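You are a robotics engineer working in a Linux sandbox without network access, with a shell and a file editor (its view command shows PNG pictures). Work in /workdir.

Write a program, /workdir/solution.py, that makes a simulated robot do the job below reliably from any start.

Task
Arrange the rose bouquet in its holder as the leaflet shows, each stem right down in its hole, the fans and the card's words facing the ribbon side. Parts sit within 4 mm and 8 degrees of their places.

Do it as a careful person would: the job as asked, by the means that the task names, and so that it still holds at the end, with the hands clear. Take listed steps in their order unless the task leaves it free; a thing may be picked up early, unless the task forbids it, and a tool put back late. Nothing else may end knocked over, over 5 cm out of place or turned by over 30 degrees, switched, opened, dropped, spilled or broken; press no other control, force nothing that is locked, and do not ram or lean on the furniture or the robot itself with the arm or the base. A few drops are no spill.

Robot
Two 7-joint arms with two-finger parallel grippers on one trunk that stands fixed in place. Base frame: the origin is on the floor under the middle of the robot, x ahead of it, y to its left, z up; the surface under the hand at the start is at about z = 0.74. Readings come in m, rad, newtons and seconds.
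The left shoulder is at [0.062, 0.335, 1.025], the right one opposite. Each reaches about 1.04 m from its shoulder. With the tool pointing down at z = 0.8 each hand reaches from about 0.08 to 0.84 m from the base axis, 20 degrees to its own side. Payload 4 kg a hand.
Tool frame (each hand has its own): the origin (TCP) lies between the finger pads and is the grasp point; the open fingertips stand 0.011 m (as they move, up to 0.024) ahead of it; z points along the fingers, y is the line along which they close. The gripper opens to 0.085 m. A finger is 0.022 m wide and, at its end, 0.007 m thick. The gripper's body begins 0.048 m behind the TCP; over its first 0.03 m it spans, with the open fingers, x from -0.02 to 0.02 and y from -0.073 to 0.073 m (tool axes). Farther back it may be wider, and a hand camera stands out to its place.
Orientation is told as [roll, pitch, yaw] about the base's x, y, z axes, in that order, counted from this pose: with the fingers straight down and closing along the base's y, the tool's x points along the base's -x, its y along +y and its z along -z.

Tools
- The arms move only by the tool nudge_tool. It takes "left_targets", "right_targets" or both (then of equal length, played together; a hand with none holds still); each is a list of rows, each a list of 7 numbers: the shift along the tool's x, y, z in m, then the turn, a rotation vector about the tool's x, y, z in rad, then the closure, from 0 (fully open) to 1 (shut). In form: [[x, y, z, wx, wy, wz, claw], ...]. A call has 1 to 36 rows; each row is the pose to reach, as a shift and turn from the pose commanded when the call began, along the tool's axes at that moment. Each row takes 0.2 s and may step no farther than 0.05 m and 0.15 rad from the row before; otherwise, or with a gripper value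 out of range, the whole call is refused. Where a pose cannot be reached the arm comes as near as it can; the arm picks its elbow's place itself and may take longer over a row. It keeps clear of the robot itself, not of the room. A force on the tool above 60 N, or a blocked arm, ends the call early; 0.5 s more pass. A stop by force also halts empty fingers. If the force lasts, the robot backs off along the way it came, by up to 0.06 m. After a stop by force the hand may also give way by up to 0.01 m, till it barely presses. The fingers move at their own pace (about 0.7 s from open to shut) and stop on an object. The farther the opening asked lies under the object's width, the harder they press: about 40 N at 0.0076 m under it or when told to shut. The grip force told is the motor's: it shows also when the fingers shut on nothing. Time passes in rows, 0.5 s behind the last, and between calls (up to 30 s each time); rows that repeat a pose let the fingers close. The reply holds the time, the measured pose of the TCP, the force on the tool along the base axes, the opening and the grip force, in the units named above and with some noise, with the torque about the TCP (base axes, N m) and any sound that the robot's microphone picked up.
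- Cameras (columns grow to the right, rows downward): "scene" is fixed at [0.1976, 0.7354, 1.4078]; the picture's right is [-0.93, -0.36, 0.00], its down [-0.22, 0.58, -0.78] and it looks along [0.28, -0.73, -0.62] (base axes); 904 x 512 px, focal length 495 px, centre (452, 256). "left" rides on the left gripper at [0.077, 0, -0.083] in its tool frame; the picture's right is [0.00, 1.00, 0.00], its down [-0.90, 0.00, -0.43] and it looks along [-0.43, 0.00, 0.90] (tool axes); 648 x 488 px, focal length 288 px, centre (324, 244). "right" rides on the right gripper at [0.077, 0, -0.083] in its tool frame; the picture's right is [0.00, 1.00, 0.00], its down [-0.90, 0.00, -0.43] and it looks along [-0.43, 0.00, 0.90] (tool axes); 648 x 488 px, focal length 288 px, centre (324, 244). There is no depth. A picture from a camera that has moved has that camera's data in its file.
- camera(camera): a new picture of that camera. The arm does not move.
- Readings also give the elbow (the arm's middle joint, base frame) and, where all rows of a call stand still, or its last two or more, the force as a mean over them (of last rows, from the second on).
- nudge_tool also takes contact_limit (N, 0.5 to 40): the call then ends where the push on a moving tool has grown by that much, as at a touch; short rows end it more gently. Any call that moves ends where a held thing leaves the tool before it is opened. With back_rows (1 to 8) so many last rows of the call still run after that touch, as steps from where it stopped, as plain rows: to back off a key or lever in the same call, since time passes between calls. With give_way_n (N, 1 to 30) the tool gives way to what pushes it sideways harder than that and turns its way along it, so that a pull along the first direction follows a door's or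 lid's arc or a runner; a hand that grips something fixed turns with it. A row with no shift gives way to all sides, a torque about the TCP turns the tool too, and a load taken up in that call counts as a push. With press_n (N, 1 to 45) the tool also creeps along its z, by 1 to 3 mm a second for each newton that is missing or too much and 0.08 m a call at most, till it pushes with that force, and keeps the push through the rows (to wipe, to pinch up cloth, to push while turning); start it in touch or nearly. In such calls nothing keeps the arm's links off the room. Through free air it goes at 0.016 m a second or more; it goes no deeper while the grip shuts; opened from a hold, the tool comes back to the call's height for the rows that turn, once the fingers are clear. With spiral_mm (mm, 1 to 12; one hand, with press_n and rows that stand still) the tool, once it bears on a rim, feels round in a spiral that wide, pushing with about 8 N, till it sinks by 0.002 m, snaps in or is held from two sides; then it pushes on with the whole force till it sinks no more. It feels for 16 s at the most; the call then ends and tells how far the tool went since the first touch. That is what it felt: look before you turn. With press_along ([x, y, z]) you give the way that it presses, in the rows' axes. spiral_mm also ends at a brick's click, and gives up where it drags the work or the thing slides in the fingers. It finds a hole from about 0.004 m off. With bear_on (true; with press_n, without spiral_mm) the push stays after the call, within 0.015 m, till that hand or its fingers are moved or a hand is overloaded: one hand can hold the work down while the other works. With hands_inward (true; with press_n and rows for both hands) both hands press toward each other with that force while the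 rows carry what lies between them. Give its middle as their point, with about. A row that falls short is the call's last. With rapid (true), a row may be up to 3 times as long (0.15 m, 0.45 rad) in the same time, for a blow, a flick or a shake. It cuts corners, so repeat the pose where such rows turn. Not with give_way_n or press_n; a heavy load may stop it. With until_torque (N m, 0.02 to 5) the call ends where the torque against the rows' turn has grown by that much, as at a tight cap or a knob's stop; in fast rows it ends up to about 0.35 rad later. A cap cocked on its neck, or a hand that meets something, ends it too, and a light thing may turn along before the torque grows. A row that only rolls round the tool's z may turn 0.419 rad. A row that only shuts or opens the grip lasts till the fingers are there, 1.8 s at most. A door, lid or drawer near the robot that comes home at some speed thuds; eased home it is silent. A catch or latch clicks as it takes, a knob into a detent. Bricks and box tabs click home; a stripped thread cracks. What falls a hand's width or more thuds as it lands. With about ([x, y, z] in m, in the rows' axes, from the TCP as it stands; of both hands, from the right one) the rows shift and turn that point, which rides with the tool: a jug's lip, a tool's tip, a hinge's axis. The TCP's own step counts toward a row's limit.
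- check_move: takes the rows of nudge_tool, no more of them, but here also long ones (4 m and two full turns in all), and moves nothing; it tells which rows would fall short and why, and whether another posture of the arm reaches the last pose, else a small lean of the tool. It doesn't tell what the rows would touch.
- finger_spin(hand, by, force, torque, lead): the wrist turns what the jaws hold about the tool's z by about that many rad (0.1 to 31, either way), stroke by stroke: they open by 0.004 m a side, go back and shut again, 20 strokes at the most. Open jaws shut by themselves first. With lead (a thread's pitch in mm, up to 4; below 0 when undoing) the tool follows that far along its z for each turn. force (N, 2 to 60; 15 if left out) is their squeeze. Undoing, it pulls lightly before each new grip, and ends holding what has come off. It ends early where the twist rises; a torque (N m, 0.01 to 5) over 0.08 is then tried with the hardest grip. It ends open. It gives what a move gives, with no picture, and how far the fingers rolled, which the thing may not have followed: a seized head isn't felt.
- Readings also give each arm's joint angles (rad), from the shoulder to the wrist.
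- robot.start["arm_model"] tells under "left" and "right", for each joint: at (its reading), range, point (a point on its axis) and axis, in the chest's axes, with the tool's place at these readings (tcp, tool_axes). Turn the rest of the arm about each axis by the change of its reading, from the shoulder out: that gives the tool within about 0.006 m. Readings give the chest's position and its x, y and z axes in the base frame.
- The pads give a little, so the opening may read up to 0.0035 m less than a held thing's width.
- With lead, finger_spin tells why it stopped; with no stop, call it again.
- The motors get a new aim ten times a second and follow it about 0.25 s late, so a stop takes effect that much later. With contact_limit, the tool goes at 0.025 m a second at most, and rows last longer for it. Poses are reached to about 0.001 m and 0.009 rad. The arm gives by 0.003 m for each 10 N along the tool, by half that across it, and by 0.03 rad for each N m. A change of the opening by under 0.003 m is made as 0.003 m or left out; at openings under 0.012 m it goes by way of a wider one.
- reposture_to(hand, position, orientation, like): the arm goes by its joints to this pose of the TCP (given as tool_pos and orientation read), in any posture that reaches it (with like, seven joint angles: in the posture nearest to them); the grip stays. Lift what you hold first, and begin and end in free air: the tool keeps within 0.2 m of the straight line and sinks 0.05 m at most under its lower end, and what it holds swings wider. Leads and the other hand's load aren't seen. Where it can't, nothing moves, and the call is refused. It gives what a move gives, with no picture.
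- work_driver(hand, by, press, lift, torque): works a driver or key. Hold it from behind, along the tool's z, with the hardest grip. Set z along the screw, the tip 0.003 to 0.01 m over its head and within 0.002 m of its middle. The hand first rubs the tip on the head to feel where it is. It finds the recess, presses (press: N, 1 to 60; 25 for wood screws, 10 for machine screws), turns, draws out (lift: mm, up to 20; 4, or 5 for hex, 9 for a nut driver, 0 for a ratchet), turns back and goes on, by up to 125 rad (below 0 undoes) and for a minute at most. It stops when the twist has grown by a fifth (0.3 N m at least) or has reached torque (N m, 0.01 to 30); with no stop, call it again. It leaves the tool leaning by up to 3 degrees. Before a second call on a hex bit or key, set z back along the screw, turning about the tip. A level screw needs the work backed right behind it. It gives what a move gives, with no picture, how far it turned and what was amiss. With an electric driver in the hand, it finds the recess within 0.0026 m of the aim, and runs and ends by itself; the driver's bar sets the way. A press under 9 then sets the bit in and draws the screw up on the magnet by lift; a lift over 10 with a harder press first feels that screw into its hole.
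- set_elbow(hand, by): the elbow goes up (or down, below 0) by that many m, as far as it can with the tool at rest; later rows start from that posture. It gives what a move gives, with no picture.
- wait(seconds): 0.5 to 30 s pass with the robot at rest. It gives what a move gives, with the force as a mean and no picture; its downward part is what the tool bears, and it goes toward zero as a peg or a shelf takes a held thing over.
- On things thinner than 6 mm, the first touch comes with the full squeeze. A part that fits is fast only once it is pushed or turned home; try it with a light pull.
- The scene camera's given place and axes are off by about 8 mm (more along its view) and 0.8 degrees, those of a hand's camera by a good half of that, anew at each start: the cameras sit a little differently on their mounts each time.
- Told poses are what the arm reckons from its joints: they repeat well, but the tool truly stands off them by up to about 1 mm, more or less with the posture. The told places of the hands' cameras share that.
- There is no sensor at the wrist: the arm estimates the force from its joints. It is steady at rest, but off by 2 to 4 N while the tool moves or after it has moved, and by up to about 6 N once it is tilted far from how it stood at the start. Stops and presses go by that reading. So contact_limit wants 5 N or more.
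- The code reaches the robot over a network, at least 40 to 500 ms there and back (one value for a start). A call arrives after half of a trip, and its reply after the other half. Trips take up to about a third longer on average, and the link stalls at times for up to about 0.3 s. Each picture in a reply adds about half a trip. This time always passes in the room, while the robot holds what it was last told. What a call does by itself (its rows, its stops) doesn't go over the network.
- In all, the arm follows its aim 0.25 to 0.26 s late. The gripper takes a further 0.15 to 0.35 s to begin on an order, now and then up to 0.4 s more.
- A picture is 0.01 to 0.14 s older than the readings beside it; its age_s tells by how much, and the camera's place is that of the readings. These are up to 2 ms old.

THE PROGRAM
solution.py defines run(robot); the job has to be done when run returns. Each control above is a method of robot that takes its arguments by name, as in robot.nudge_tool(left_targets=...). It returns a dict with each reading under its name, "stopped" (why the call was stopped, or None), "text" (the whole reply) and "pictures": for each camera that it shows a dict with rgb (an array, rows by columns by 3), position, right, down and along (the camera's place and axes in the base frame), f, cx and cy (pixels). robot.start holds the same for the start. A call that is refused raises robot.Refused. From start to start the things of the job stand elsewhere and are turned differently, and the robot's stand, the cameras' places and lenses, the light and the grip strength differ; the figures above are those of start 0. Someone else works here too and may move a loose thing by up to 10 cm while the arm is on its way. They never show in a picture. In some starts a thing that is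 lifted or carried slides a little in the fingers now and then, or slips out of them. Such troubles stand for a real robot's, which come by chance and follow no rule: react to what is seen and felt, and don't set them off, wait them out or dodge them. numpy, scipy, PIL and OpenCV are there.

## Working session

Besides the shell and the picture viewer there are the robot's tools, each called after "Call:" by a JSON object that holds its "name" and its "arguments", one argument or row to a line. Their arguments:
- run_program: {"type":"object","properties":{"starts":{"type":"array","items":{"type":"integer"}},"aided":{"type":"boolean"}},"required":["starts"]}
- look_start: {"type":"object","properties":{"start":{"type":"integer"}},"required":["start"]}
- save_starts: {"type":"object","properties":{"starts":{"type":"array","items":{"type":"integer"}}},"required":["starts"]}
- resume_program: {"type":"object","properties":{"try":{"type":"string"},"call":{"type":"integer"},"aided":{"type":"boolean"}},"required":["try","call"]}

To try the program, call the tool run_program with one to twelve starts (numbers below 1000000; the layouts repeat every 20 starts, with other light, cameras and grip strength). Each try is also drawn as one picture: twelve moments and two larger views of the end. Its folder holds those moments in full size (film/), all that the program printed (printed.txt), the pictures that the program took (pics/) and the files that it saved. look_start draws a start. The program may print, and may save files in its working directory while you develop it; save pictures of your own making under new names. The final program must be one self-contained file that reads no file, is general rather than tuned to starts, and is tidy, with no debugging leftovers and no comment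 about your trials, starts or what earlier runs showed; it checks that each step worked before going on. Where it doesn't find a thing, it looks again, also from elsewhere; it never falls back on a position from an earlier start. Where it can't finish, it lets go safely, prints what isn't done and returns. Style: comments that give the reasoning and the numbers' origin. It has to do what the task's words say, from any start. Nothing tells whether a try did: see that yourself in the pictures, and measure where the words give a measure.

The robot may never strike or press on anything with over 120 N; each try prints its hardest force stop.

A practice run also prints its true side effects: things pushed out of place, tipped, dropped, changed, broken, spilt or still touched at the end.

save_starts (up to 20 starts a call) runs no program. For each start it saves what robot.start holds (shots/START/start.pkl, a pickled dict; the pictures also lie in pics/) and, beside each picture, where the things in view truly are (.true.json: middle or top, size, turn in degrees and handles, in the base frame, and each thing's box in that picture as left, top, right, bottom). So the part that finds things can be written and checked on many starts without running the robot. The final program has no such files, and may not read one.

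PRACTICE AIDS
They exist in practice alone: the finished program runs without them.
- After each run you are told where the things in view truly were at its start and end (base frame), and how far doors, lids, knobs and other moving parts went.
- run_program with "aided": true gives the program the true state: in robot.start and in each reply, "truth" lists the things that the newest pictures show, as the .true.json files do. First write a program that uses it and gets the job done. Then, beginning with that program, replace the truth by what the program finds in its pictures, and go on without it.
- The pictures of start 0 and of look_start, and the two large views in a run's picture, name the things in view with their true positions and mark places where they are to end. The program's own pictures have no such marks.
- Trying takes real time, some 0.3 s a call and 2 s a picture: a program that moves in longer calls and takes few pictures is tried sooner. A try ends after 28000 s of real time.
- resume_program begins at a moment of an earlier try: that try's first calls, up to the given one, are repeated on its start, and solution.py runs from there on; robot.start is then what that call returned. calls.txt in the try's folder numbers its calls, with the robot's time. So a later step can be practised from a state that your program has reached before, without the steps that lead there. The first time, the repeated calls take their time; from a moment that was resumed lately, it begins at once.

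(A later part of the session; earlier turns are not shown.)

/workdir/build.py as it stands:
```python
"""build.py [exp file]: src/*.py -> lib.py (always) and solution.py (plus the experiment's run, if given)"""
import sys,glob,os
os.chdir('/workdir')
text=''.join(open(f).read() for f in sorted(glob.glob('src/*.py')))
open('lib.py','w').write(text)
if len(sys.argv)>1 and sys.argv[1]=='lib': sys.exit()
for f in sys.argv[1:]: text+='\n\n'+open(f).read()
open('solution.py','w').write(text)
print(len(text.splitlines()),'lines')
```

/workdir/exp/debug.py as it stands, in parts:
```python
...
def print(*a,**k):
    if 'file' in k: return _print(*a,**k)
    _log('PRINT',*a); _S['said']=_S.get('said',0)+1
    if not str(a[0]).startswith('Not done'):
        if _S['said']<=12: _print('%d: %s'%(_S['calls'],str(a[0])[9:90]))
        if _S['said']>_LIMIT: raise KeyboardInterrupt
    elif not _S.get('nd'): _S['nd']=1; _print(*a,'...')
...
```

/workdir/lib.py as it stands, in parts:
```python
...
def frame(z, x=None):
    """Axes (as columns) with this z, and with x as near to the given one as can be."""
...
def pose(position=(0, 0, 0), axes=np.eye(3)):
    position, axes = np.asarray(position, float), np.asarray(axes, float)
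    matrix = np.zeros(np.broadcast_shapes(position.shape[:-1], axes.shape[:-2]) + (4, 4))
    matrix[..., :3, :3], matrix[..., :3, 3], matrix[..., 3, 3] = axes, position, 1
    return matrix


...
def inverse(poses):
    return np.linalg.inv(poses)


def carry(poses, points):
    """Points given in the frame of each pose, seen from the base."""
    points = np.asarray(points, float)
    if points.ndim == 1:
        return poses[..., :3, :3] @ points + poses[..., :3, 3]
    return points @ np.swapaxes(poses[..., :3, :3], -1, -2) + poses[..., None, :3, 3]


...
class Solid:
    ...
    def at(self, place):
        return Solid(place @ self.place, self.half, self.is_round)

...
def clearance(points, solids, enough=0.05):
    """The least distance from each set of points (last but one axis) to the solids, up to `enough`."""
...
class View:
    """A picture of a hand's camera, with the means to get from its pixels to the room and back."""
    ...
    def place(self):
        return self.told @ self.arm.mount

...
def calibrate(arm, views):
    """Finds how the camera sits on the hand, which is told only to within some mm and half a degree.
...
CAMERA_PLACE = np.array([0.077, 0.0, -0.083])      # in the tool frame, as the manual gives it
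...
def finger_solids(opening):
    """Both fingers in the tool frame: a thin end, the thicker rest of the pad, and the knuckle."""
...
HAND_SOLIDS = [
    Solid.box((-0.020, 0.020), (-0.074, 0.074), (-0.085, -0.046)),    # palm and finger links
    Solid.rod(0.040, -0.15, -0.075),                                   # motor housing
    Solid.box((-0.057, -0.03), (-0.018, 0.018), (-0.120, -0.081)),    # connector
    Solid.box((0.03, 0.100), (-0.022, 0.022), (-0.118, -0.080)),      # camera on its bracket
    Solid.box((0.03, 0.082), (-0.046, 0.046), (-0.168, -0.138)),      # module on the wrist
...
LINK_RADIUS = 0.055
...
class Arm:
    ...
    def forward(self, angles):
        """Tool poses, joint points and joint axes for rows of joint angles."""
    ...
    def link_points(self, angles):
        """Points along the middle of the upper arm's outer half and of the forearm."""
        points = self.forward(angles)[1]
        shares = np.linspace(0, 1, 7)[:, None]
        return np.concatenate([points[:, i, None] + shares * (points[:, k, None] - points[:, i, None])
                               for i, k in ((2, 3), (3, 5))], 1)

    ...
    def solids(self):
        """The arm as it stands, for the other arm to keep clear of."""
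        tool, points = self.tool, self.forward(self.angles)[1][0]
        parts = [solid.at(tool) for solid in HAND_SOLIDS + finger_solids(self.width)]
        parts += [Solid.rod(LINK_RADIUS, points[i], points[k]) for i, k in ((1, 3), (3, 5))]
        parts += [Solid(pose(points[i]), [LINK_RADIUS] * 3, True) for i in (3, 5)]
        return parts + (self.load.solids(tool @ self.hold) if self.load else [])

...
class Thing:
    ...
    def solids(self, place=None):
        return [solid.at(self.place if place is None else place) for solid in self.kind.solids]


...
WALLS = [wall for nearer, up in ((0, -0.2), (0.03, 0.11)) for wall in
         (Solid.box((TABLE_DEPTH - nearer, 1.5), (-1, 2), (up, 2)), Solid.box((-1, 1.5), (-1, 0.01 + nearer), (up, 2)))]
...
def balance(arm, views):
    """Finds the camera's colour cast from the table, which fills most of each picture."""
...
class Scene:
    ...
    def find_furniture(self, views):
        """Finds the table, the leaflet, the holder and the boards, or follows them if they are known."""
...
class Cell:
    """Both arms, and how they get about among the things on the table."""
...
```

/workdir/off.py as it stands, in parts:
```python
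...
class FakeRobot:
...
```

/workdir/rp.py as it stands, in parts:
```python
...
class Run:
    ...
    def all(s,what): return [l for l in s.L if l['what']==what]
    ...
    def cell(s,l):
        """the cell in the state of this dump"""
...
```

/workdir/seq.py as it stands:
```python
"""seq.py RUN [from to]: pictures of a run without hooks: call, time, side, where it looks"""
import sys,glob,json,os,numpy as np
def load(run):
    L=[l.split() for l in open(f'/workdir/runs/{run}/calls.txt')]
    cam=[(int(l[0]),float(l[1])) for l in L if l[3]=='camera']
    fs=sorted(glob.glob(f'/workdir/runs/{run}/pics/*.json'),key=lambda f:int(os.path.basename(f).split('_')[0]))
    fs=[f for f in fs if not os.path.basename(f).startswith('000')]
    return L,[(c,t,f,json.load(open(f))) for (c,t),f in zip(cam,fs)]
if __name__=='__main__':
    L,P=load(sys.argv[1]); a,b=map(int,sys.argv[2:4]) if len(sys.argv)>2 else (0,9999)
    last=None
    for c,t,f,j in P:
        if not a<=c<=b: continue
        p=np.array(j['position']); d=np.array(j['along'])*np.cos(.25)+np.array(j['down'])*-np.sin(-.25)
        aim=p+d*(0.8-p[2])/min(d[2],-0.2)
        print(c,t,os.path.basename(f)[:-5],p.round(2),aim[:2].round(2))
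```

View /workdir/tmp/a.png

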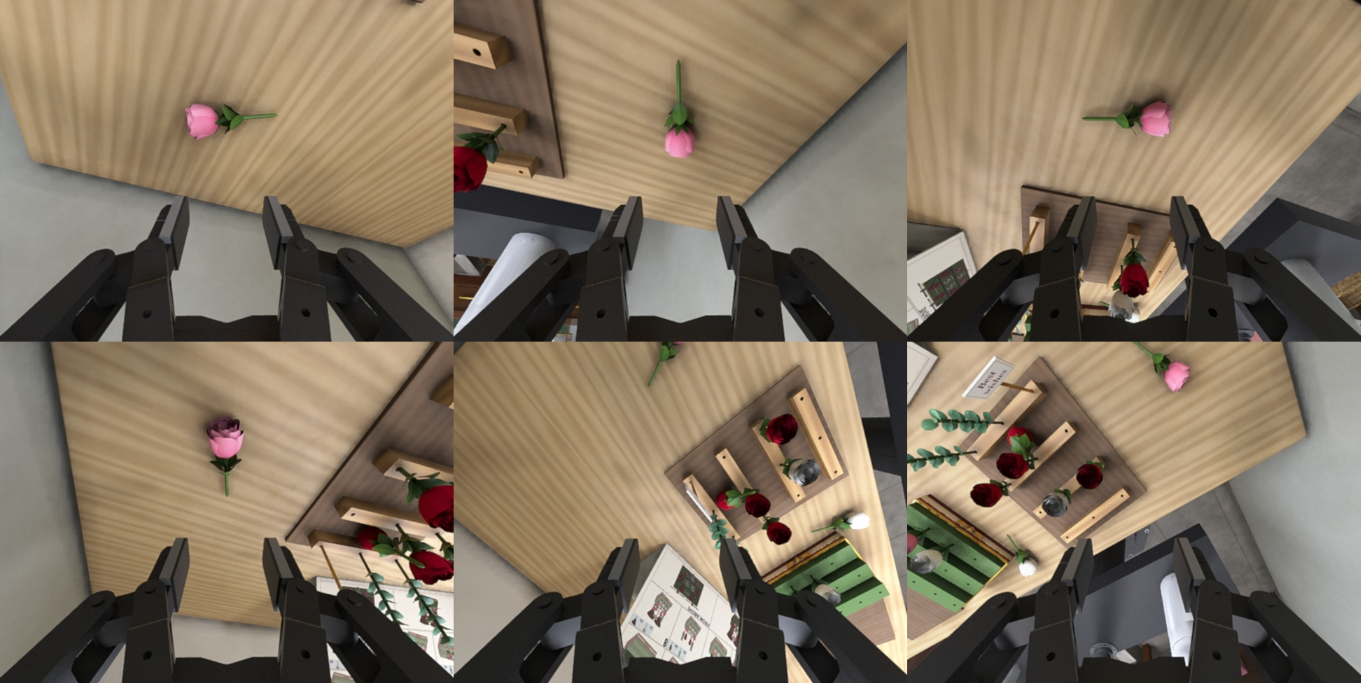

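```bash
cd /workdir && cat > solution.py <<'EOF'
import pickle
def run(robot):
    s={k:v for k,v in robot.start.items() if k!='pictures'}
    pickle.dump(s,open('state.pkl','wb'))
    print(s['text'][:900])
EOF
cat rp.py | head -60; cat src/h_plan.py | sed -n 1,200p
```

```text
from t7 import *
def tray_of(r):
    if not hasattr(r,'tray'): r.tray=Survey(r.of(r.get('stock',0))).find_board(TRAY,1)
    return replace(r.tray)
class Run:
    def __init__(s,name):
        s.name=name; s.k=int(name.split('start')[1]); s.L=stream(f'/workdir/runs/{name}/log.pkl'); s.snaps={l['call']:l for l in s.L if l['what']=='snap'}
        s.byn={l['n']:l for l in s.snaps.values()}
        s.files=[f for f in sorted(glob.glob(f'/workdir/runs/{name}/pics/*.png')) if not f.split('/')[-1].startswith('000')]
        s.files.sort(key=lambda f:int(f.split('/')[-1].split('_')[0]))
        s.c=Cell(FakeRobot(s.k))
        for l in s.snaps.values(): a=getattr(s.c,l['side']); a.mount,a.cast=l['mount'],l['cast']
    def view(s,l):
        v=View(dict(l['pic'],rgb=cv2.imread(s.files[l['n']-1])[...,::-1].copy()),getattr(s.c,l['side']),[Solid(*p) for p in l['parts']]); v.call=l['call']; v.n=l['n']; v.snap=l; return v
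    def views(s,calls): return [s.view(s.snaps[c]) for c in calls]
    def get(s,what,call): return next(l for l in s.L if l['what']==what and l['call']>=call)
    def all(s,what): return [l for l in s.L if l['what']==what]
    def of(s,l): return [s.view(s.byn[n]) for n in l['views']]
    def cell(s,l):
        """the cell in the state of this dump"""
        st=l['state']; sc=s.c.scene=Scene(); f=lambda t: t and Thing(KINDS[t[0]],t[1].copy(),*t[2:])
        sc.table,sc.leaflet,rack,sc.holder,*tray=map(f,st['furn']); sc.loose=[f(t) for t in st['loose']]; sc.boards=[rack]+(tray or [tray_of(s)])
        for slot,(m,t) in zip(sc.slots,st['slots']): slot.mouth,slot.part=m.copy(),f(t)
        sn=s.snaps[max(c for c in s.snaps if c<=l['call'])]
        for a in (s.c.left,s.c.right): setq(a,sn['q'][a.side])
        s.truth=sn['truth']
        return s.c
def show(ims,n=3,s=1,f='tmp/a.png'):
    ims=[cv2.resize(i,None,fx=s,fy=s,interpolation=cv2.INTER_AREA if s<1 else cv2.INTER_CUBIC) for i in ims]; ims+=[ims[0]*0]*(-len(ims)%n)
    cv2.imwrite('/workdir/'+f,np.vstack([np.hstack(ims[i:i+n]) for i in range(0,len(ims),n)]))
def desc(t): return f'{t.kind.name[:6]}@{t.middle.round(3)} t{np.arccos(min(1,t.axis[2]))/DEG:.0f} s{t.score:.2f}'


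# ----------------------------------------------------------------------------------------------
# Choosing the part, the arm and the grip
# ----------------------------------------------------------------------------------------------

APPROACH = 0.06       # the fingers come and go along their own line over this distance
HOVER = 0.03          # a part begins its way down this far over what stands round its place
EASY = 1.2            # a plan of this cost is taken without a search for a better one
GROPE = 0.004         # so much lower than it is seen, the ground under a lying part may be felt for
ENTERED = 0.015       # a stem that is this deep is in its hole, and not just in the rim
SLACKS = 0, 0.004, 0.009
DETOUR = 2.5          # the cost of laying a flower down and gripping it anew


@dataclass(eq=False)
class Visit:
    """The tool's pose at a thing, with the straight ways to it and away from it."""
    tool: np.ndarray
    way_in: np.ndarray     # from that pose to where the way in begins
    way_out: np.ndarray
    posture: np.ndarray    # where the way in begins
    opening: float
    cost: float


@dataclass(eq=False)
class Plan:
    arm: Arm
    part: Thing
    grip: Grip             # None if the part is only to be dragged, along the way out
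    pick: Visit
    slot: Slot             # None if the part is only to be laid down where it can be gripped better
    cost: float


def cheapest(plans):
    return min(filter(None, plans), key=lambda plan: plan.cost, default=None)


def skin_gaps(skins, tools, solids, enough):
    return np.min([clearance(carry(tools, skin), solids, enough) for skin in skins], 0)


def assess(arm, tools, way_in, way_out, opening, solids):
    """What it costs to visit each of these poses, and the postures to begin with. Poses that are out
    of reach, or that leave too little room, cost infinitely much."""
    costs, postures = np.zeros(len(tools)), np.zeros((len(tools), 7))
    ways = [np.broadcast_to(way, (len(tools), 3)) for way in (way_in, way_out)]
    wrists = carry(tools, -0.31 * Z)
    chosen = np.flatnonzero((tools[:, 2, 2] < -0.15) & (length(wrists - arm.shoulder) < 0.74))
    near = [solid for solid in solids if len(chosen) and solid.distance(tools[chosen, :3, 3]).min() < 0.42]
    # The fingers need 1 mm and would like 6; the hand, farther from what was looked at, 5 and 15.
    for skins, least, ample in ((finger_skins(opening), 0.001, 0.006), (HAND_SKINS, 0.005, 0.015)):
        gaps = np.full(len(tools), ample)
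        for shift in [0 * ways[0]] + [share * way for way in ways for share in (0.15, 0.4, 0.7, 1)]:
            if len(chosen):
                gaps[chosen] = np.minimum(gaps[chosen], skin_gaps(skins, shifted(tools, shift)[chosen], near, ample))
                chosen = chosen[gaps[chosen] > least]
        costs += 1.5 * ((ample - gaps) / (ample - least)) ** 2
    if len(chosen):
        postures[chosen], reached = arm.solve(shifted(tools, ways[0])[chosen])
        chosen = chosen[reached]
    angles = postures.copy()
    for shift in (0 * ways[0], ways[1]):
        if len(chosen):
            ends, reached = arm.converge(shifted(tools, shift)[chosen], angles[chosen], 10)
            room = clearance(arm.link_points(ends), solids, 0.1) - LINK_RADIUS
            sound = reached & (room > 0.01) & (np.abs(ends - angles[chosen]).max(1) < 0.7)
            angles[chosen] = ends
            # A wrist that is nearly straight, or an elbow, makes the joints race in a straight move.
            costs[chosen] += ramp(np.abs(ends[:, 5]), 0.5, 0.15) + 0.3 * ramp(ends[:, 3], 0.7, 0.4)
            chosen = chosen[sound]
    costs += 0.1 * np.abs(postures[:, 4]) + 0.03 * np.abs(postures[:, 6]) + 0.5 * (postures[:, 5] < 0)
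    return np.where(np.isin(np.arange(len(tools)), chosen), costs, np.inf), postures


def best_visits(arm, grips, tools, way_in, way_out, openings, solids, surcharge=0.0):
    """The best visit with each grip, of its row of tool poses. A way of None leads along the fingers."""
    visits = {}
    ways = [-APPROACH * tools[..., :3, 2] if way is None else np.broadcast_to(way, tools.shape[:2] + (3,))
            for way in (way_in, way_out)]
    for opening in sorted(set(openings)):
        rows = np.flatnonzero(np.equal(openings, opening))
        costs, postures = assess(arm, tools[rows].reshape(-1, 4, 4), *(way[rows].reshape(-1, 3) for way in ways), opening, solids)
        costs = costs.reshape(len(rows), -1) + np.broadcast_to(surcharge, tools.shape[:2])[rows]
        for row, cost, posture in zip(rows, costs, postures.reshape(len(rows), -1, 7)):
            best = np.argmin(cost)
            if np.isfinite(cost[best]):
                visits[grips[row]] = Visit(tools[row, best], ways[0][row, best], ways[1][row, best], posture[best], opening, cost[best])
    return visits


def way_up(part, firm, yielding):
    """The shift that takes the part out from among its neighbours, and a cost for brushing them. From
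    under something it is drawn out along its own length."""
    if part.standing or part.kind in STRIPS:
        return 0.07 * Z, 0.0
    shifts = 0.07 * unit([Z + lean * heading(azimuth) for lean in (0, 0.5, 1) for azimuth in np.arange(8) * np.pi / 4])
    shifts = np.vstack([shifts, np.outer([-0.1, 0.1], unit(part.axis * [1, 1, 0])) + 0.015 * Z])
    skin = np.vstack([solid.skin(0.006) for solid in part.solids()])
    points = skin + shifts[:, None, None] * np.linspace(0.15, 1, 12)[:, None, None]
    firm = [solid.grown(0.004) for solid in firm if solid.distance(skin).min() > -0.004 and solid.skin(1)[:, 2].max() > BOARD + 0.03]
    onward = points[:, -1:] + np.outer(np.linspace(0, 0.1, 12), Z)[:, None]
    costs = (100 * (0.003 - clearance(points, yielding, 0.003)).mean(1) + 4 * length(shifts[:, :2])
             - 500 * (clearance(points, firm, 0) + clearance(onward, firm, 0)).mean(1))
    return shifts[np.argmin(costs)], costs.min()


class Planner:
    def __init__(self, cell):
        self.cell, self.scene = cell, cell.scene
        self.failures = []     # tool poses at which a pick came to nothing
        self.drag_goals = []   # where lying parts were to be dragged to
        self.slack = 0.0       # by how much the hand may nudge other parts aside; the other margins shrink with it

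    def obstacles(self, part=None):
        """The solids round a part: the firm ones, and those that yield, since they lie loose or have play in their holes."""
        others = [other for other in self.scene.parts() if other is not part and other.kind not in STRIPS]
        return self.scene.solids(part, *others), [solid.grown(-self.slack) for other in others for solid in other.solids()]

    def regret(self, tools):
        """A cost for tool poses that are like one that has failed."""
        return sum(ramp(np.einsum("...ij,ij->...", tools[..., :3, 1:3], failure[:3, 1:3]) / 2, 0.85, 1)
                   * (length(tools[..., :3, 3] - failure[:3, 3]) < 0.015) for failure in self.failures)

    def picks(self, arm, part, grips):
        firm, yielding = self.obstacles(part)
        lift, brush = way_up(part, firm, yielding)
        if not part.standing and part.kind not in STRIPS:
            # The fingers may go down until they feel what the part lies on, which may not be known.
            firm = [solid.at(pose(-GROPE * Z)) if solid.skin(1)[:, 2].max() < BOARD + 0.001 else solid for solid in firm]
            lowest = min(solid.skin(0.01)[:, 2].min() for solid in part.solids())
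            firm.append(Solid.rod(0.03, [*part.middle[:2], TABLE - 0.01], [*part.middle[:2], lowest - GROPE]))
            firm = [solid.grown(-self.slack / 3) if solid.skin(1)[:, 2].max() > BOARD else solid for solid in firm]
        solids = firm + yielding
        tools = part.place @ spun(np.array(part.kind.turns)) @ np.array([grip.place for grip in grips])[:, None]
        openings = [grip.opening - 0.4 * self.slack for grip in grips]
        return best_visits(arm, grips, tools, None, lift, openings, solids, brush + self.regret(tools))

    def seats(self, arm, slot, grips, holds, hover):
        """Visits to a slot, for the part held in these ways."""
        goal, solids = self.scene.goal(slot), sum(self.obstacles(), [])
        turns = np.arange(12) * np.pi / 6 if slot.board else np.array(slot.kind.turns)
        tools = goal @ spun(turns) @ inverse(np.array(holds))[:, None]
        surcharge = 0.0
        if slot.depth:        # a stem that is held low down is let go before it is home
            fingers = carry(tools, FINGER_ENDS)[..., 2].min(-1)
            early = np.maximum(goal[2, 3] + slot.depth + 0.004 - fingers, 0)
            tools, surcharge = shifted(tools, early[..., None] * Z), np.where(early < slot.depth - ENTERED, 0, np.inf)
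        lowest = goal[2, 3] - (0 if slot.depth else slot.kind.size)
        tops = [part.place[2, 3] + part.kind.size - 10 * self.slack for part in self.scene.parts()
                if part.kind in ROSES and part.standing and length(part.middle - goal[:3, 3]) < 0.2]
        rise = max(tops + [TABLE + 0.075, lowest + slot.depth]) + hover - self.slack - lowest
        return best_visits(arm, grips, tools, rise * Z, None, [grip.release for grip in grips], solids, surcharge)

    def prospects(self, arm, slot, grips=None):
        """The same for these grips, or all that may be taken, with some reach to spare: no part sits just as planned."""
        grips = grips or [grip for grip in slot.kind.grips if grip.final or slot.board]
        return self.seats(arm, slot, grips, [inverse(grip.place) for grip in grips], HOVER + 0.01)

    def seat(self, arm, slot):
        """The visit to a slot with the load as it is held, or None."""
        for self.slack in SLACKS:
            visit = self.seats(arm, slot, [arm.grip], [arm.hold], HOVER).get(arm.grip)
            if visit:
                break
        self.slack = 0.0
        return visit

    def nearer_first(self, point, arms=None):
        return sorted(arms or (self.cell.left, self.cell.right), key=lambda arm: length(arm.shoulder - point))

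    def plans(self, parts, slots, arms=None):
        """For each of the parts the best way to take it straight to one of the slots, or None."""
        seats = {}
        for part in parts:
            options = []
            for arm in self.nearer_first(part.middle, arms) if slots else ():
                picks = self.picks(arm, part, [grip for grip in part.kind.grips if grip.final or slots[0].board])
                for slot in [slot for slot in slots if picks and slot.kind is part.kind]:
                    if (arm, slot) not in seats:
                        seats[arm, slot] = self.prospects(arm, slot, list(picks) if len(parts) == 1 else None)
                    # A row is best filled from its middle, so that one side is always free.
                    options += [Plan(arm, part, grip, picks[grip], slot, grip.cost + picks[grip].cost + seat.cost + 5 * abs(slot.mouth[0]))
                                for grip, seat in seats[arm, slot].items() if grip in picks]
                if options and cheapest(options).cost < EASY:
                    break
            yield cheapest(options)

    def direct(self, parts, slots, arms=None):
        """The best of these plans, or None."""
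        best = None
        for plan in self.plans(parts, slots, arms):
            best = cheapest([best, plan])
            if best and best.cost < EASY:
                break
        return best

    def beds(self, arm, part, grip, hold, near):
```

Call:
{"name": "resume_program", "arguments": {
  "try": "034_start168",
  "call": 531
}}

```text
start 168: the program ran to its end; ended at 966 s after 0 calls; force stops 0; side effects: none; picture: runs/035_start168/film.png
truly, at the start (base frame, m): bouquet holder middle [0.46, 0.063, 0.775], turned 10.0 degrees; low foam strip middle [0.343, 0.34, 0.77], turned -90.0 degrees; medium foam strip middle [0.417, 0.341, 0.78], turned -90.0 degrees; tall foam strip middle [0.491, 0.342, 0.79], turned -90.0 degrees; short rose middle [0.306, -0.166, 0.755], turned 21.0 degrees; short rose middle [0.353, -0.277, 0.802], turned -84.0 degrees; short rose middle [0.361, -0.354, 0.802], turned -84.0 degrees; short rose middle [0.369, -0.064, 0.756], turned 86.0 degrees; short rose middle [0.43, -0.269, 0.802], turned -84.0 degrees; short rose middle [0.437, -0.347, 0.802], turned -84.0 degrees; short rose middle [0.501, -0.185, 0.802], turned -84.0 degrees; short rose middle [0.51, -0.259, 0.802], turned -81.0 degrees; short rose middle [0.531, -0.27, 0.805], turned -59.0 degrees; eucalyptus sprig middle [0.58, -0.175, 0.827], turned -84.0 degrees; eucalyptus sprig middle [0.587, -0.253, 0.827], turned -84.0 degrees; card pick middle [0.59, -0.332, 0.828], turned -84.0 degrees
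truly, at the end (base frame, m): bouquet holder middle [0.46, 0.063, 0.775], turned 10.0 degrees; low foam strip middle [0.47, 0.007, 0.768], turned -171.0 degrees; medium foam strip middle [0.461, 0.055, 0.778], turned -170.0 degrees; tall foam strip middle [0.454, 0.103, 0.788], turned 9.0 degrees; short rose middle [0.52, -0.53, 0.755], turned 8.0 degrees; short rose middle [0.52, 0.014, 0.808], turned -40.0 degrees; short rose middle [0.471, 0.006, 0.808], turned -35.0 degrees; short rose middle [0.369, -0.064, 0.756], turned 86.0 degrees; short rose middle [0.43, -0.269, 0.802], turned -84.0 degrees; short rose middle [0.437, -0.347, 0.802], turned -84.0 degrees; short rose middle [0.501, -0.185, 0.802], turned -84.0 degrees; short rose middle [0.51, -0.259, 0.802], turned -81.0 degrees; short rose middle [0.531, -0.27, 0.805], turned -59.0 degrees; eucalyptus sprig middle [0.58, -0.175, 0.827], turned -84.0 degrees; eucalyptus sprig middle [0.587, -0.253, 0.827], turned -84.0 degrees; card pick middle [0.59, -0.332, 0.828], turned -84.0 degrees
t: 965.6
left_tool_pos: [0.4364, 0.4662, 1.1608]
left_orientation: [0.071, 0.122, -2.248]
left_wrist_force: [0.5, 2.3, -2.3]
left_moment: [-0.21, 0.08, 0.12]
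left_gripper_width: 0.0502
left_grasp_force: 0.1
left_joint angles: [-0.089, 0.098, 0.3, 1.4, -0.031, 1.506, -0.504]
left_elbow: [0.1019, 0.339, 1.443]
right_tool_pos: [0.4399, -0.5381, 0.8577]
right_orientation: [-0.26, -0.705, 0.601]
right_wrist_force: [1.8, 1.1, -0.1]
right_moment: [0.02, 0.18, -0.24]
right_gripper_width: 0.0515
right_grasp_force: 0.0
right_joint angles: [-1.676, 0.853, -1.051, 2.286, -1.18, -0.044, -0.496]
right_elbow: [0.0181, -0.6409, 1.306]
right joints allow a turn about the tool's z of: [4.363, -6.283]
the right upper arm leant on something, up to 77 N
chest position: [-0.0001, 0.0, 1.0248]
chest axes: [[1.0, -0.0003, -0.0001], [0.0003, 1.0, -0.0003], [0.0001, 0.0003, 1.0]]
hardest press of base, trunk or a
```

```bash
cd /workdir && python3 build.py && cat runs/035_start168/printed.txt | tail -4 | cut -c1-400; cat t7.py | head -50; cat > nh.py <<'EOF'
"""nh.py: views of a run without hooks"""
from rp import *
import seq,pickle
class Bare:
    def __init__(s,name):
        s.k=int(name.split('start')[1]); s.L,s.P=seq.load(name); s.c=Cell(FakeRobot(s.k)); s.by={p[0]:p for p in s.P}
        for arm in (s.c.right,s.c.left):
            vs=[s.view(p[0]) for p in [p for p in s.P if arm.side in p[2]][:10]]
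            calibrate(arm,vs); balance(arm,vs)
    def view(s,call):
        c,t,f,j=s.by[call]; arm=s.c.right if 'right' in f.split('/')[-1] else s.c.left
        v=View(dict(j,rgb=cv2.imread(f[:-4]+'png')[...,::-1].copy()),arm,[]); v.call=call
        tool=v.told@inverse(pose(CAMERA_PLACE,frame([-0.43,0,0.90],[0,1,0])))
        v.robot_parts=[x.at(tool) for x in finger_solids(0.05)+HAND_SOLIDS[:1]]
        return v
    def views(s,a,b): return [s.view(p[0]) for p in s.P if a<=p[0]<=b]
EOF
python3 - <<'EOF'
from nh import *
r=Bare('034_start168'); sc=r.c.scene
sc.find_furniture([r.view(p[0]) for p in r.P[:20]])
print(sc.table.place.round(3))
q=np.array([-1.676, 0.853, -1.051, 2.286, -1.18, -0.044, -0.496])
a=r.c.right
T,pts,_=a.forward(q); print(T[0,:3,3],pts[0].round(3))
print(carry(inverse(sc.table.place),pts[0]).round(3))
print(clearance(a.link_points(q[None]),sc.solids(),0.3)-LINK_RADIUS)
pickle.dump((sc.table.place,sc.leaflet.place,sc.holder.place,[b.place for b in sc.boards]),open('tmp/f168.pkl','wb'))
EOF
```

```text
2609 lines
the right upper arm leant on something, up to 77 N
chest position: [-0.0001, 0.0, 1.0248]
chest axes: [[1.0, -0.0003, -0.0001], [0.0003, 1.0, -0.0003], [0.0001, 0.0003, 1.0]]
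hardest press of base, trunk or a
from t4 import *
def stream(f):
    out=[]
    with open(f,'rb') as h:
        while True:
            try: out.append(pickle.load(h))
            except Exception: return out
if __name__=='__main__':
    L=stream('runs/016_start28/log.pkl')
    st=[l for l in L if l['what']=='choose'][-1]['state']
    print(st['furn'][0])
    ims=[]
    for k in (8,0,3,5):
        s=pickle.load(open(f'shots/{k}/start.pkl','rb')); ims.append(bgr(s['pictures']['scene']['rgb']))
    cv2.imwrite('tmp/a.png',np.vstack([np.hstack(ims[:2]),np.hstack(ims[2:])]))
[[ 1.     0.001  0.     0.261]
 [-0.001  1.     0.    -0.72 ]
 [-0.    -0.     1.     0.74 ]
 [ 0.     0.     0.     1.   ]]
[ 0.4403 -0.5378  0.858 ] [[ 0.06  -0.33   0.896]
 [ 0.055 -0.329  1.025]
 [ 0.032 -0.486  1.163]
 [ 0.019 -0.641  1.306]
 [ 0.163 -0.6    1.161]
 [ 0.235 -0.582  1.086]
 [ 0.346 -0.558  0.963]]
[[-0.202  0.389  0.157]
 [-0.207  0.39   0.285]
 [-0.23   0.233  0.423]
 [-0.243  0.079  0.566]
 [-0.098  0.119  0.421]
 [-0.026  0.138  0.346]
 [ 0.085  0.162  0.223]]
[-0.0163]
```

```bash
cd /workdir && sed -n 200,376p src/h_plan.py
```

```text
    def beds(self, arm, part, grip, hold, near):
        """Visits that put a part down on the open table, each with the pose that it then lies in."""
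        kind, table, holder = part.kind, self.scene.table, self.scene.holder
        spots = carry(table.place, lattice(np.arange(0.11, 0.6, 0.03), np.arange(0.16, 1.4, 0.03), 0))
        things = self.scene.solids(table) + table.solids()[1:] + [Solid.rod(0.17, *carry(holder.place, np.outer([0, 0.1], Z)))]
        rooms = clearance(spots[:, None] + 0.06 * Z, things, 0.15)
        costs = (1 + 2 * part.laid) * length(spots - near) + 2 * np.abs(length((spots - arm.shoulder)[:, :2]) - 0.5) - 8 * rooms
        solids, skins = self.scene.solids(), [solid.skin(0.02) for solid in kind.solids]
        for _ in range(12):
            spot = spots[np.argmin(costs)]
            costs[length(spots - spot) < 0.08] = np.inf
            place = pose(spot) @ spun(np.arctan2(*(arm.shoulder - spot)[1::-1]))
            releases, rests = (place @ np.array([getattr(bed, name) for bed in kind.beds]) for name in ("release", "rest"))
            gaps = skin_gaps(skins, rests, things, 0.04)
            surcharge = [bed.cost for bed in kind.beds] + np.where(gaps > 0.01, 2 * ramp(gaps, 0.04, 0.01), np.inf)
            tools = shifted(releases[:, None] @ spun(np.array(kind.turns)) @ inverse(hold), 0.002 * Z)
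            visits = best_visits(arm, range(len(tools)), tools, 0.05 * Z, None, [grip.release] * len(tools), solids, surcharge[:, None])
            for number in sorted(visits, key=lambda number: visits[number].cost)[:3]:
                yield visits[number], Thing(kind, rests[number])

    def bed(self, arm, near):
        """The best of these for the load: one from which it can go straight to its slot, or a sheet to a board."""
        kind, best = arm.load.kind, (np.inf, None, None)
        slots = self.scene.parking(kind) if kind in SHEETS else self.scene.next_slots(kind)
        if arm.load.laid and slots:        # the last bed was no use: this one is nearer to where it has to go
            near = min((self.scene.goal(slot)[:3, 3] for slot in slots), key=lambda goal: length(goal - near))
        for visit, part in itertools.islice(self.beds(arm, arm.load, arm.grip, arm.hold, near), 18):
            onward = self.direct([part], slots)
            best = min(best, (visit.cost + (onward.cost if onward else 10), visit, part), key=lambda option: option[0])
            if best[0] < DETOUR + 1:
                break
        return best[1:]

    def parking(self, part):
        """The holes of the boards in which a part could be stood, to be gripped anew. For a flower they must lead on."""
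        holes = self.scene.parking(part.kind) if part.kind.bare else []
        if part.kind in SHEETS:
            return holes
        onward = self.plans([Thing(part.kind, self.scene.goal(hole), standing=True) for hole in holes], self.scene.next_slots(part.kind))
        return [hole for hole, plan in zip(holes, onward) if plan and plan.cost < DETOUR + 1]

    def laying(self, part, arms):
        """The best way to lay a part on the open table, or None."""
        plans = [Plan(arm, part, grip, pick, None, grip.cost + pick.cost + 2 * rank)
                 for rank, arm in enumerate(self.nearer_first(part.middle - 0.1 * Y, arms))
                 for grip, pick in self.picks(arm, part, part.kind.grips).items()]
        best = None
        # A flower that is held from its top can't be laid flat.
        for plan in sorted(plans, key=lambda plan: plan.cost + 2 * (part.kind not in STRIPS and abs(plan.grip.place[2, 2]) > 0.8))[:8]:
            if not best or plan.cost < best.cost - 0.5:
                visit, _ = next(self.beds(plan.arm, part, plan.grip, inverse(plan.grip.place), part.middle), (None, None))
                if visit and (not best or plan.cost + visit.cost < best.cost):
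                    best = replace(plan, cost=plan.cost + visit.cost)
        return best

    def drag_costs(self, part, shifts):
        """What speaks against each of these shifts of a lying part. It should come no nearer to anything
        on its way, and end well on the table, with its stem in the open and fit to be gripped. What has been
        tried is not tried again soon."""
        table, skin = self.scene.table, np.vstack([solid.grown(-0.004).skin(0.012) for solid in part.solids()])
        things = self.scene.solids(part, table) + table.solids()[1:]
        ways = skin + shifts[:, None, None] * np.linspace(0, 1, 12)[:, None, None]
        touches = ramp(clearance(ways[..., None, :], things, 0.006), 0.006, -0.001)
        costs = 6 * length(shifts) + 50 * (touches - touches[:, :1]).max(1).mean(1)
        costs += sum(4 * ramp(length(part.middle + shifts - goal), 0.045, 0) for goal in self.drag_goals)
        if part.kind in SHEETS:
            ends = pose(shifts + np.r_[part.place[:2, 3], TABLE + 0.003], frame(part.axis * [1, 1, 0], np.cross(Z, part.axis)))
            on_board = (clearance(carry(ends, [0.03 * Z]), things) < 0) & (carry(part.place, 0.03 * Z)[2] > BOARD)
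            ends[:, 2, 3] += (BOARD - TABLE) * on_board
        else:
            ends = pose(shifts + part.place[:3, 3], frame(part.axis, Z))
            # Sideways a flower rolls out from under the fingers; head first, they catch behind its head.
            costs += 30 * np.abs(np.cross(shifts, part.axis)[:, 2]) + 2 * (shifts @ part.axis < 0)
        stems = carry(ends, [0.04 * Z])
        tools = shifted(ends, GROPE * Z)[:, None] @ np.array([grip.place for grip in part.kind.grips if grip.width == STEM])
        onward = np.full(len(shifts), 7.0)
        for arm in (self.cell.left, self.cell.right):
            for number, visit in best_visits(arm, range(len(tools)), tools, None, 0.07 * Z, [0.02] * len(tools), self.scene.solids(part)).items():
                onward[number] = min(onward[number], visit.cost)
        return (costs + onward + 5 * ramp(carry(inverse(table.place), ways[:, -1])[..., 0].min(1), 0.06, 0)
                + 2 * ramp(clearance(stems + 0.12 * Z, things, 0.15), 0.15, 0.07) + 6 * np.abs(length(stems[:, 0, :2]) - 0.5))

    def dragging(self, part, arms):
        """The best way to drag a lying sheet or flower with shut fingers, or None. A sheet is pressed where it lies
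        on something, and rather not on its stick. One of the ways tried is along the rack's rails."""
        shifts = np.vstack([ring(size, 16) for size in (0.02, 0.04, 0.08, 0.13, 0.19)]) @ self.scene.boards[0].place[:3, :3].T
        costs, solids = self.drag_costs(part, shifts), self.scene.solids(part)
        spots = carry(part.place, np.outer(np.linspace(0.12, 0.88, 6) if part.kind in SHEETS else [0.55], part.kind.size * Z))
        axes = (turn(np.outer(ALL_ROUND[::2], Z))[:, None] @ turn(np.outer(both_ways(25, 45), DEG * Y)) @ TOOL_AT_REST).reshape(-1, 3, 3)
        lowest = axes[:, :, 2] * fingertip(0) - axes[:, :, 0] * 0.011 * np.sign(axes[:, 2:, 0])      # of the fingers' ends
        tools = pose(spots[:, None] + (part.kind.solids[-1].half[1] + 0.003) * Z - lowest, axes).reshape(1, -1, 4, 4)
        surcharge = np.repeat(100 * clearance(spots[:, None], solids) + 10 * length(spots - part.middle), len(axes)) + self.regret(tools)
        return cheapest(Plan(arm, part, None, visit, None, costs[number] + visit.cost)
                        for arm in self.nearer_first(part.middle, arms) for number in np.argsort(costs)[:5]
                        for visit in best_visits(arm, [0], tools, 0.05 * Z, shifts[number], [0], solids, surcharge).values())

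    def detour(self, part, arms):
        """The best way to move a part to where it can be gripped better, or is out of the way; or None.
        A board's hole is for what stands already, can't be laid down, or has been laid down to no avail.
        It is also the only place where a fallen sheet can be gripped by its faces again."""
        if part.kind in SHEETS:
            plan = self.direct([part], self.parking(part), arms) or (None if part.standing else self.laying(part, arms))
        else:
            plan = self.laying(part, arms)
            if part.laid or part.standing or not plan:
                plan = plan and replace(plan, cost=plan.cost + DETOUR * part.laid + part.standing)
                plan = cheapest([plan, self.direct([part], self.parking(part), arms)])
        if not part.standing and part.kind not in STRIPS:
            # It is dragged if grips keep failing, or none is found. Tighter ones are tried first, unless it is
            # a sheet that has not been moved before: a stick among other things is easily missed.
            misses = sum(length(tool[:3, 3] - part.middle) < 0.15 for tool in self.failures)
            patience = min(part.laid, 2) if part.kind in SHEETS else 2
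            if misses > max(patience, 1) or not plan and self.slack >= SLACKS[patience]:
                plan = self.dragging(part, arms) or plan
        return plan and replace(plan, cost=plan.cost + DETOUR * (1 + part.laid))

    def choose(self, parts, slots, arms=None):
        """The next move toward filling one of the slots with one of the parts, or None."""
        def gap(other):
            return clearance(np.vstack([solid.skin(0.02) for part in parts for solid in part.solids()])[None], other.solids(), 1)[0]

        plan = None
        for self.slack in SLACKS if parts else ():
            plan = self.direct(sorted(parts, key=lambda part: not part.standing), slots, arms)
            if not plan and not any(self.prospects(arm, slot) for arm in self.nearer_first(parts[0].middle) for slot in slots):
                continue       # the slots are hemmed in, and no detour of a part would change that
            if not plan or plan.cost > DETOUR + 1:
                plan = cheapest([plan] + [self.detour(part, arms) for part in parts])
            if not plan:
                # None of them can be gripped, so what is nearest to them is taken away.
                others = [other for other in self.scene.loose if other not in parts and other.laid < 2 and gap(other) < 0.08]
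                plan = next(filter(None, (self.detour(other, arms) for other in sorted(others, key=gap))), None)
            if plan:
                break
        self.slack = 0.0
        return plan

    def station(self, arm, watcher, raised):
        """Where to show the load to the other hand's camera, with nothing between them: four tool poses
        a quarter turn apart, the posture for the first of them, and the watcher's posture."""
        kind, side, solids = arm.load.kind, np.sign(arm.shoulder[1]), self.scene.solids()
        load = np.vstack([solid.skin(0.02) for solid in arm.load.solids(arm.hold)])
        swept = [Solid.rod(length(load[:, :2]).max() + 0.02, 0, load[:, 2].max()), Solid.rod(0.09, -0.08, 0.02), Solid.rod(0.125, -0.17, -0.08)]
        swept_skin = np.vstack([solid.skin(0.03) for solid in swept])
        # A part that slips out should neither roll over the table's edge nor fall into the bouquet.
        edge = self.scene.table.place[0, 3]
        ahead = max(edge + 0.13, 0.38) + np.arange(0, 0.22, 0.03)
        raised += 0.06 * (kind is FAN)      # its pale stick must not be seen against the table
        heights = TABLE + 0.13 + raised + load[:, 2].max() + np.arange(0, 0.16, 0.025)
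        spots = pose(lattice(ahead, side * np.arange(0.1, 0.45, 0.05), heights), TOOL_AT_REST)
        spots = spots[clearance(carry(spots, swept_skin), solids, 0.03) > 0.02]
        gaps = spots[:, 0, 3] - edge, length((spots[:, :3, 3] - self.scene.holder.middle)[:, :2])
        costs = 3 * spots[:, 2, 3] + 2 * np.maximum(0.3 - np.array(gaps), 0).sum(0) + length(spots[:, :2, 3] - [0.5, 0.25 * side]) / 2
        for spot in spots[np.argsort(costs)[::7][:40]]:
            tip, target = (carry(spot, carry(arm.hold, along * Z)[2] * Z) for along in (0, min(kind.bare / 2, 0.04)))
            azimuth = np.arctan2(*(watcher.shoulder + 0.2 * X - target)[1::-1])
            blocked = solids + [solid.at(spot) for solid in swept + HAND_SOLIDS[-1:]]
            lookout = self.cell.viewpoint(watcher, target, azimuth, 2 * DEG, 0.25, blocked)
            if lookout is None:
                continue
            # Seen end on, a slanting stem would hide behind its head: it is shown at 45 degrees to the sight line.
            eye = carry(watcher.forward(lookout)[0][0], CAMERA_PLACE)
            sight = unit((eye - target) * [1, 1, 0])
            wide = length(arm.hold[:2, 3]) + 0.03
            stems = tip + lattice(np.linspace(-wide, wide, 7), 0, [-0.015, 0.01, 0.04]) @ frame(Z, np.cross(Z, sight)).T
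            if any(solid.grown(0.005).hides(eye, stems).any() for solid in solids):
                continue
            places = shifted(spot, np.outer([-0.024, -0.008, 0.008, 0.024], np.cross(Z, sight)))
            postures = arm.converge(places, self.cell.resting_posture(arm), 30)[0]
            postures[:, 6] = np.sign(arm.angles[6] or 1) * np.array([3, 1, -1, -3]) * np.pi / 4
            facing = arm.forward(postures[0])[0][0, :3, 0]
            offset = np.arctan2(np.cross(sight, facing)[2], sight @ facing) % (np.pi / 2) - np.pi / 4
            postures[:, 6] += np.clip(offset, -0.4, 0.4) * -np.sign(arm.forward(postures[0])[2][0, 6, 2])
            tools = arm.forward(postures)[0]
            if (length(tools[:, :3, 3] - places[:, :3, 3]) < 0.002).all():
                return tools, postures[0], lookout
        raise Setback(f"no place to look at the {kind.name} in the hand")
```

```bash
cd /workdir && python3 - <<'EOF'
from rp import *
import glob
rooms=[]
for name in sorted(glob.glob('runs/033_*'))+sorted(glob.glob('runs/028_*')):
    r=Run(name[5:]); l=r.all('choose')[0]; c=r.cell(l); S=c.scene.solids()
    walls=[s.at(c.scene.table.place) for s in WALLS]
    for side in ('right','left'):
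        a=getattr(c,side)
        q=np.array([s['q'][side] for s in r.snaps.values() if s['side']==side])
        ro=clearance(a.link_points(q),S,0.3)-LINK_RADIUS; w=clearance(a.link_points(q),walls,0.3)-LINK_RADIUS
        print(name[5:],side,len(q),[(ro<t).sum() for t in (.03,.06,.09,.12)],[(w<t).sum() for t in (.03,.06,.09,.12)], c.scene.table.place[:2,3].round(2))
EOF
```

```text
033_start161 right 189 [np.int64(10), np.int64(145), np.int64(189), np.int64(189)] [np.int64(1), np.int64(6), np.int64(14), np.int64(14)] [ 0.31 -0.87]
033_start161 left 106 [np.int64(14), np.int64(90), np.int64(106), np.int64(106)] [np.int64(0), np.int64(0), np.int64(0), np.int64(0)] [ 0.31 -0.87]
033_start163 right 158 [np.int64(23), np.int64(135), np.int64(158), np.int64(158)] [np.int64(2), np.int64(10), np.int64(15), np.int64(18)] [ 0.36 -0.77]
033_start163 left 127 [np.int64(16), np.int64(112), np.int64(127), np.int64(127)] [np.int64(0), np.int64(0), np.int64(0), np.int64(0)] [ 0.36 -0.77]
033_start164 right 390 [np.int64(8), np.int64(172), np.int64(390), np.int64(390)] [np.int64(2), np.int64(5), np.int64(10), np.int64(12)] [ 0.21 -0.87]
033_start164 left 121 [np.int64(9), np.int64(92), np.int64(121), np.int64(121)] [np.int64(0), np.int64(0), np.int64(0), np.int64(0)] [ 0.21 -0.87]
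033_start165 right 141 [np.int64(14), np.int64(102), np.int64(141), np.int64(141)] [np.int64(1), np.int64(3), np.int64(6), np.int64(10)] [ 0.26 -0.72]
033_start165 left 119 [np.int64(9), np.int64(90), np.int64(119), np.int64(119)] [np.int64(0), np.int64(0), np.int64(0), np.int64(0)] [ 0.26 -0.72]
033_start166 right 149 [np.int64(8), np.int64(115), np.int64(149), np.int64(149)] [np.int64(4), np.int64(6), np.int64(10), np.int64(12)] [ 0.31 -0.88]
033_start166 left 103 [np.int64(10), np.int64(89), np.int64(103), np.int64(103)] [np.int64(0), np.int64(0), np.int64(0), np.int64(0)] [ 0.31 -0.88]
033_start178 right 168 [np.int64(6), np.int64(85), np.int64(168), np.int64(168)] [np.int64(3), np.int64(9), np.int64(14), np.int64(16)] [ 0.21 -0.87]
033_start178 left 122 [np.int64(17), np.int64(87), np.int64(122), np.int64(122)] [np.int64(0), np.int64(0), np.int64(0), np.int64(0)] [ 0.21 -0.87]
028_start147 right 181 [np.int64(7), np.int64(103), np.int64(181), np.int64(181)] [np.int64(4), np.int64(7), np.int64(8), np.int64(11)] [ 0.26 -0.82]
028_start147 left 119 [np.int64(17), np.int64(99), np.int64(119), np.int64(119)] [np.int64(0), np.int64(0), np.int64(0), np.int64(0)] [ 0.26 -0.82]
028_start157 right 161 [np.int64(16), np.int64(125), np.int64(161), np.int64(161)] [np.int64(3), np.int64(6), np.int64(12), np.int64(18)] [ 0.31 -0.72]
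028_start157 left 130 [np.int64(2), np.int64(96), np.int64(130), np.int64(130)] [np.int64(0), np.int64(0), np.int64(0), np.int64(0)] [ 0.31 -0.72]
028_start158 right 246 [np.int64(2), np.int64(119), np.int64(246), np.int64(246)] [np.int64(0), np.int64(5), np.int64(9), np.int64(9)] [ 0.21 -0.87]
028_start158 left 215 [np.int64(13), np.int64(109), np.int64(215), np.int64(215)] [np.int64(0), np.int64(0), np.int64(0), np.int64(0)] [ 0.21 -0.87]
028_start159 right 154 [np.int64(18), np.int64(125), np.int64(154), np.int64(154)] [np.int64(1), np.int64(6), np.int64(12), np.int64(16)] [ 0.31 -0.72]
028_start159 left 120 [np.int64(15), np.int64(100), np.int64(120), np.int64(120)] [np.int64(0), np.int64(0), np.int64(0), np.int64(0)] [ 0.31 -0.72]
028_start160 right 139 [np.int64(16), np.int64(95), np.int64(139), np.int64(139)] [np.int64(6), np.int64(9), np.int64(13), np.int64(13)] [ 0.26 -0.77]
028_start160 left 111 [np.int64(0), np.int64(83), np.int64(111), np.int64(111)] [np.int64(0), np.int64(0), np.int64(0), np.int64(0)] [ 0.26 -0.77]
028_start162 right 147 [np.int64(8), np.int64(100), np.int64(147), np.int64(147)] [np.int64(2), np.int64(6), np.int64(7), np.int64(12)] [ 0.26 -0.82]
028_start162 left 112 [np.int64(12), np.int64(87), np.int64(112), np.int64(112)] [np.int64(0), np.int64(0), np.int64(0), np.int64(0)] [ 0.26 -0.82]
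```

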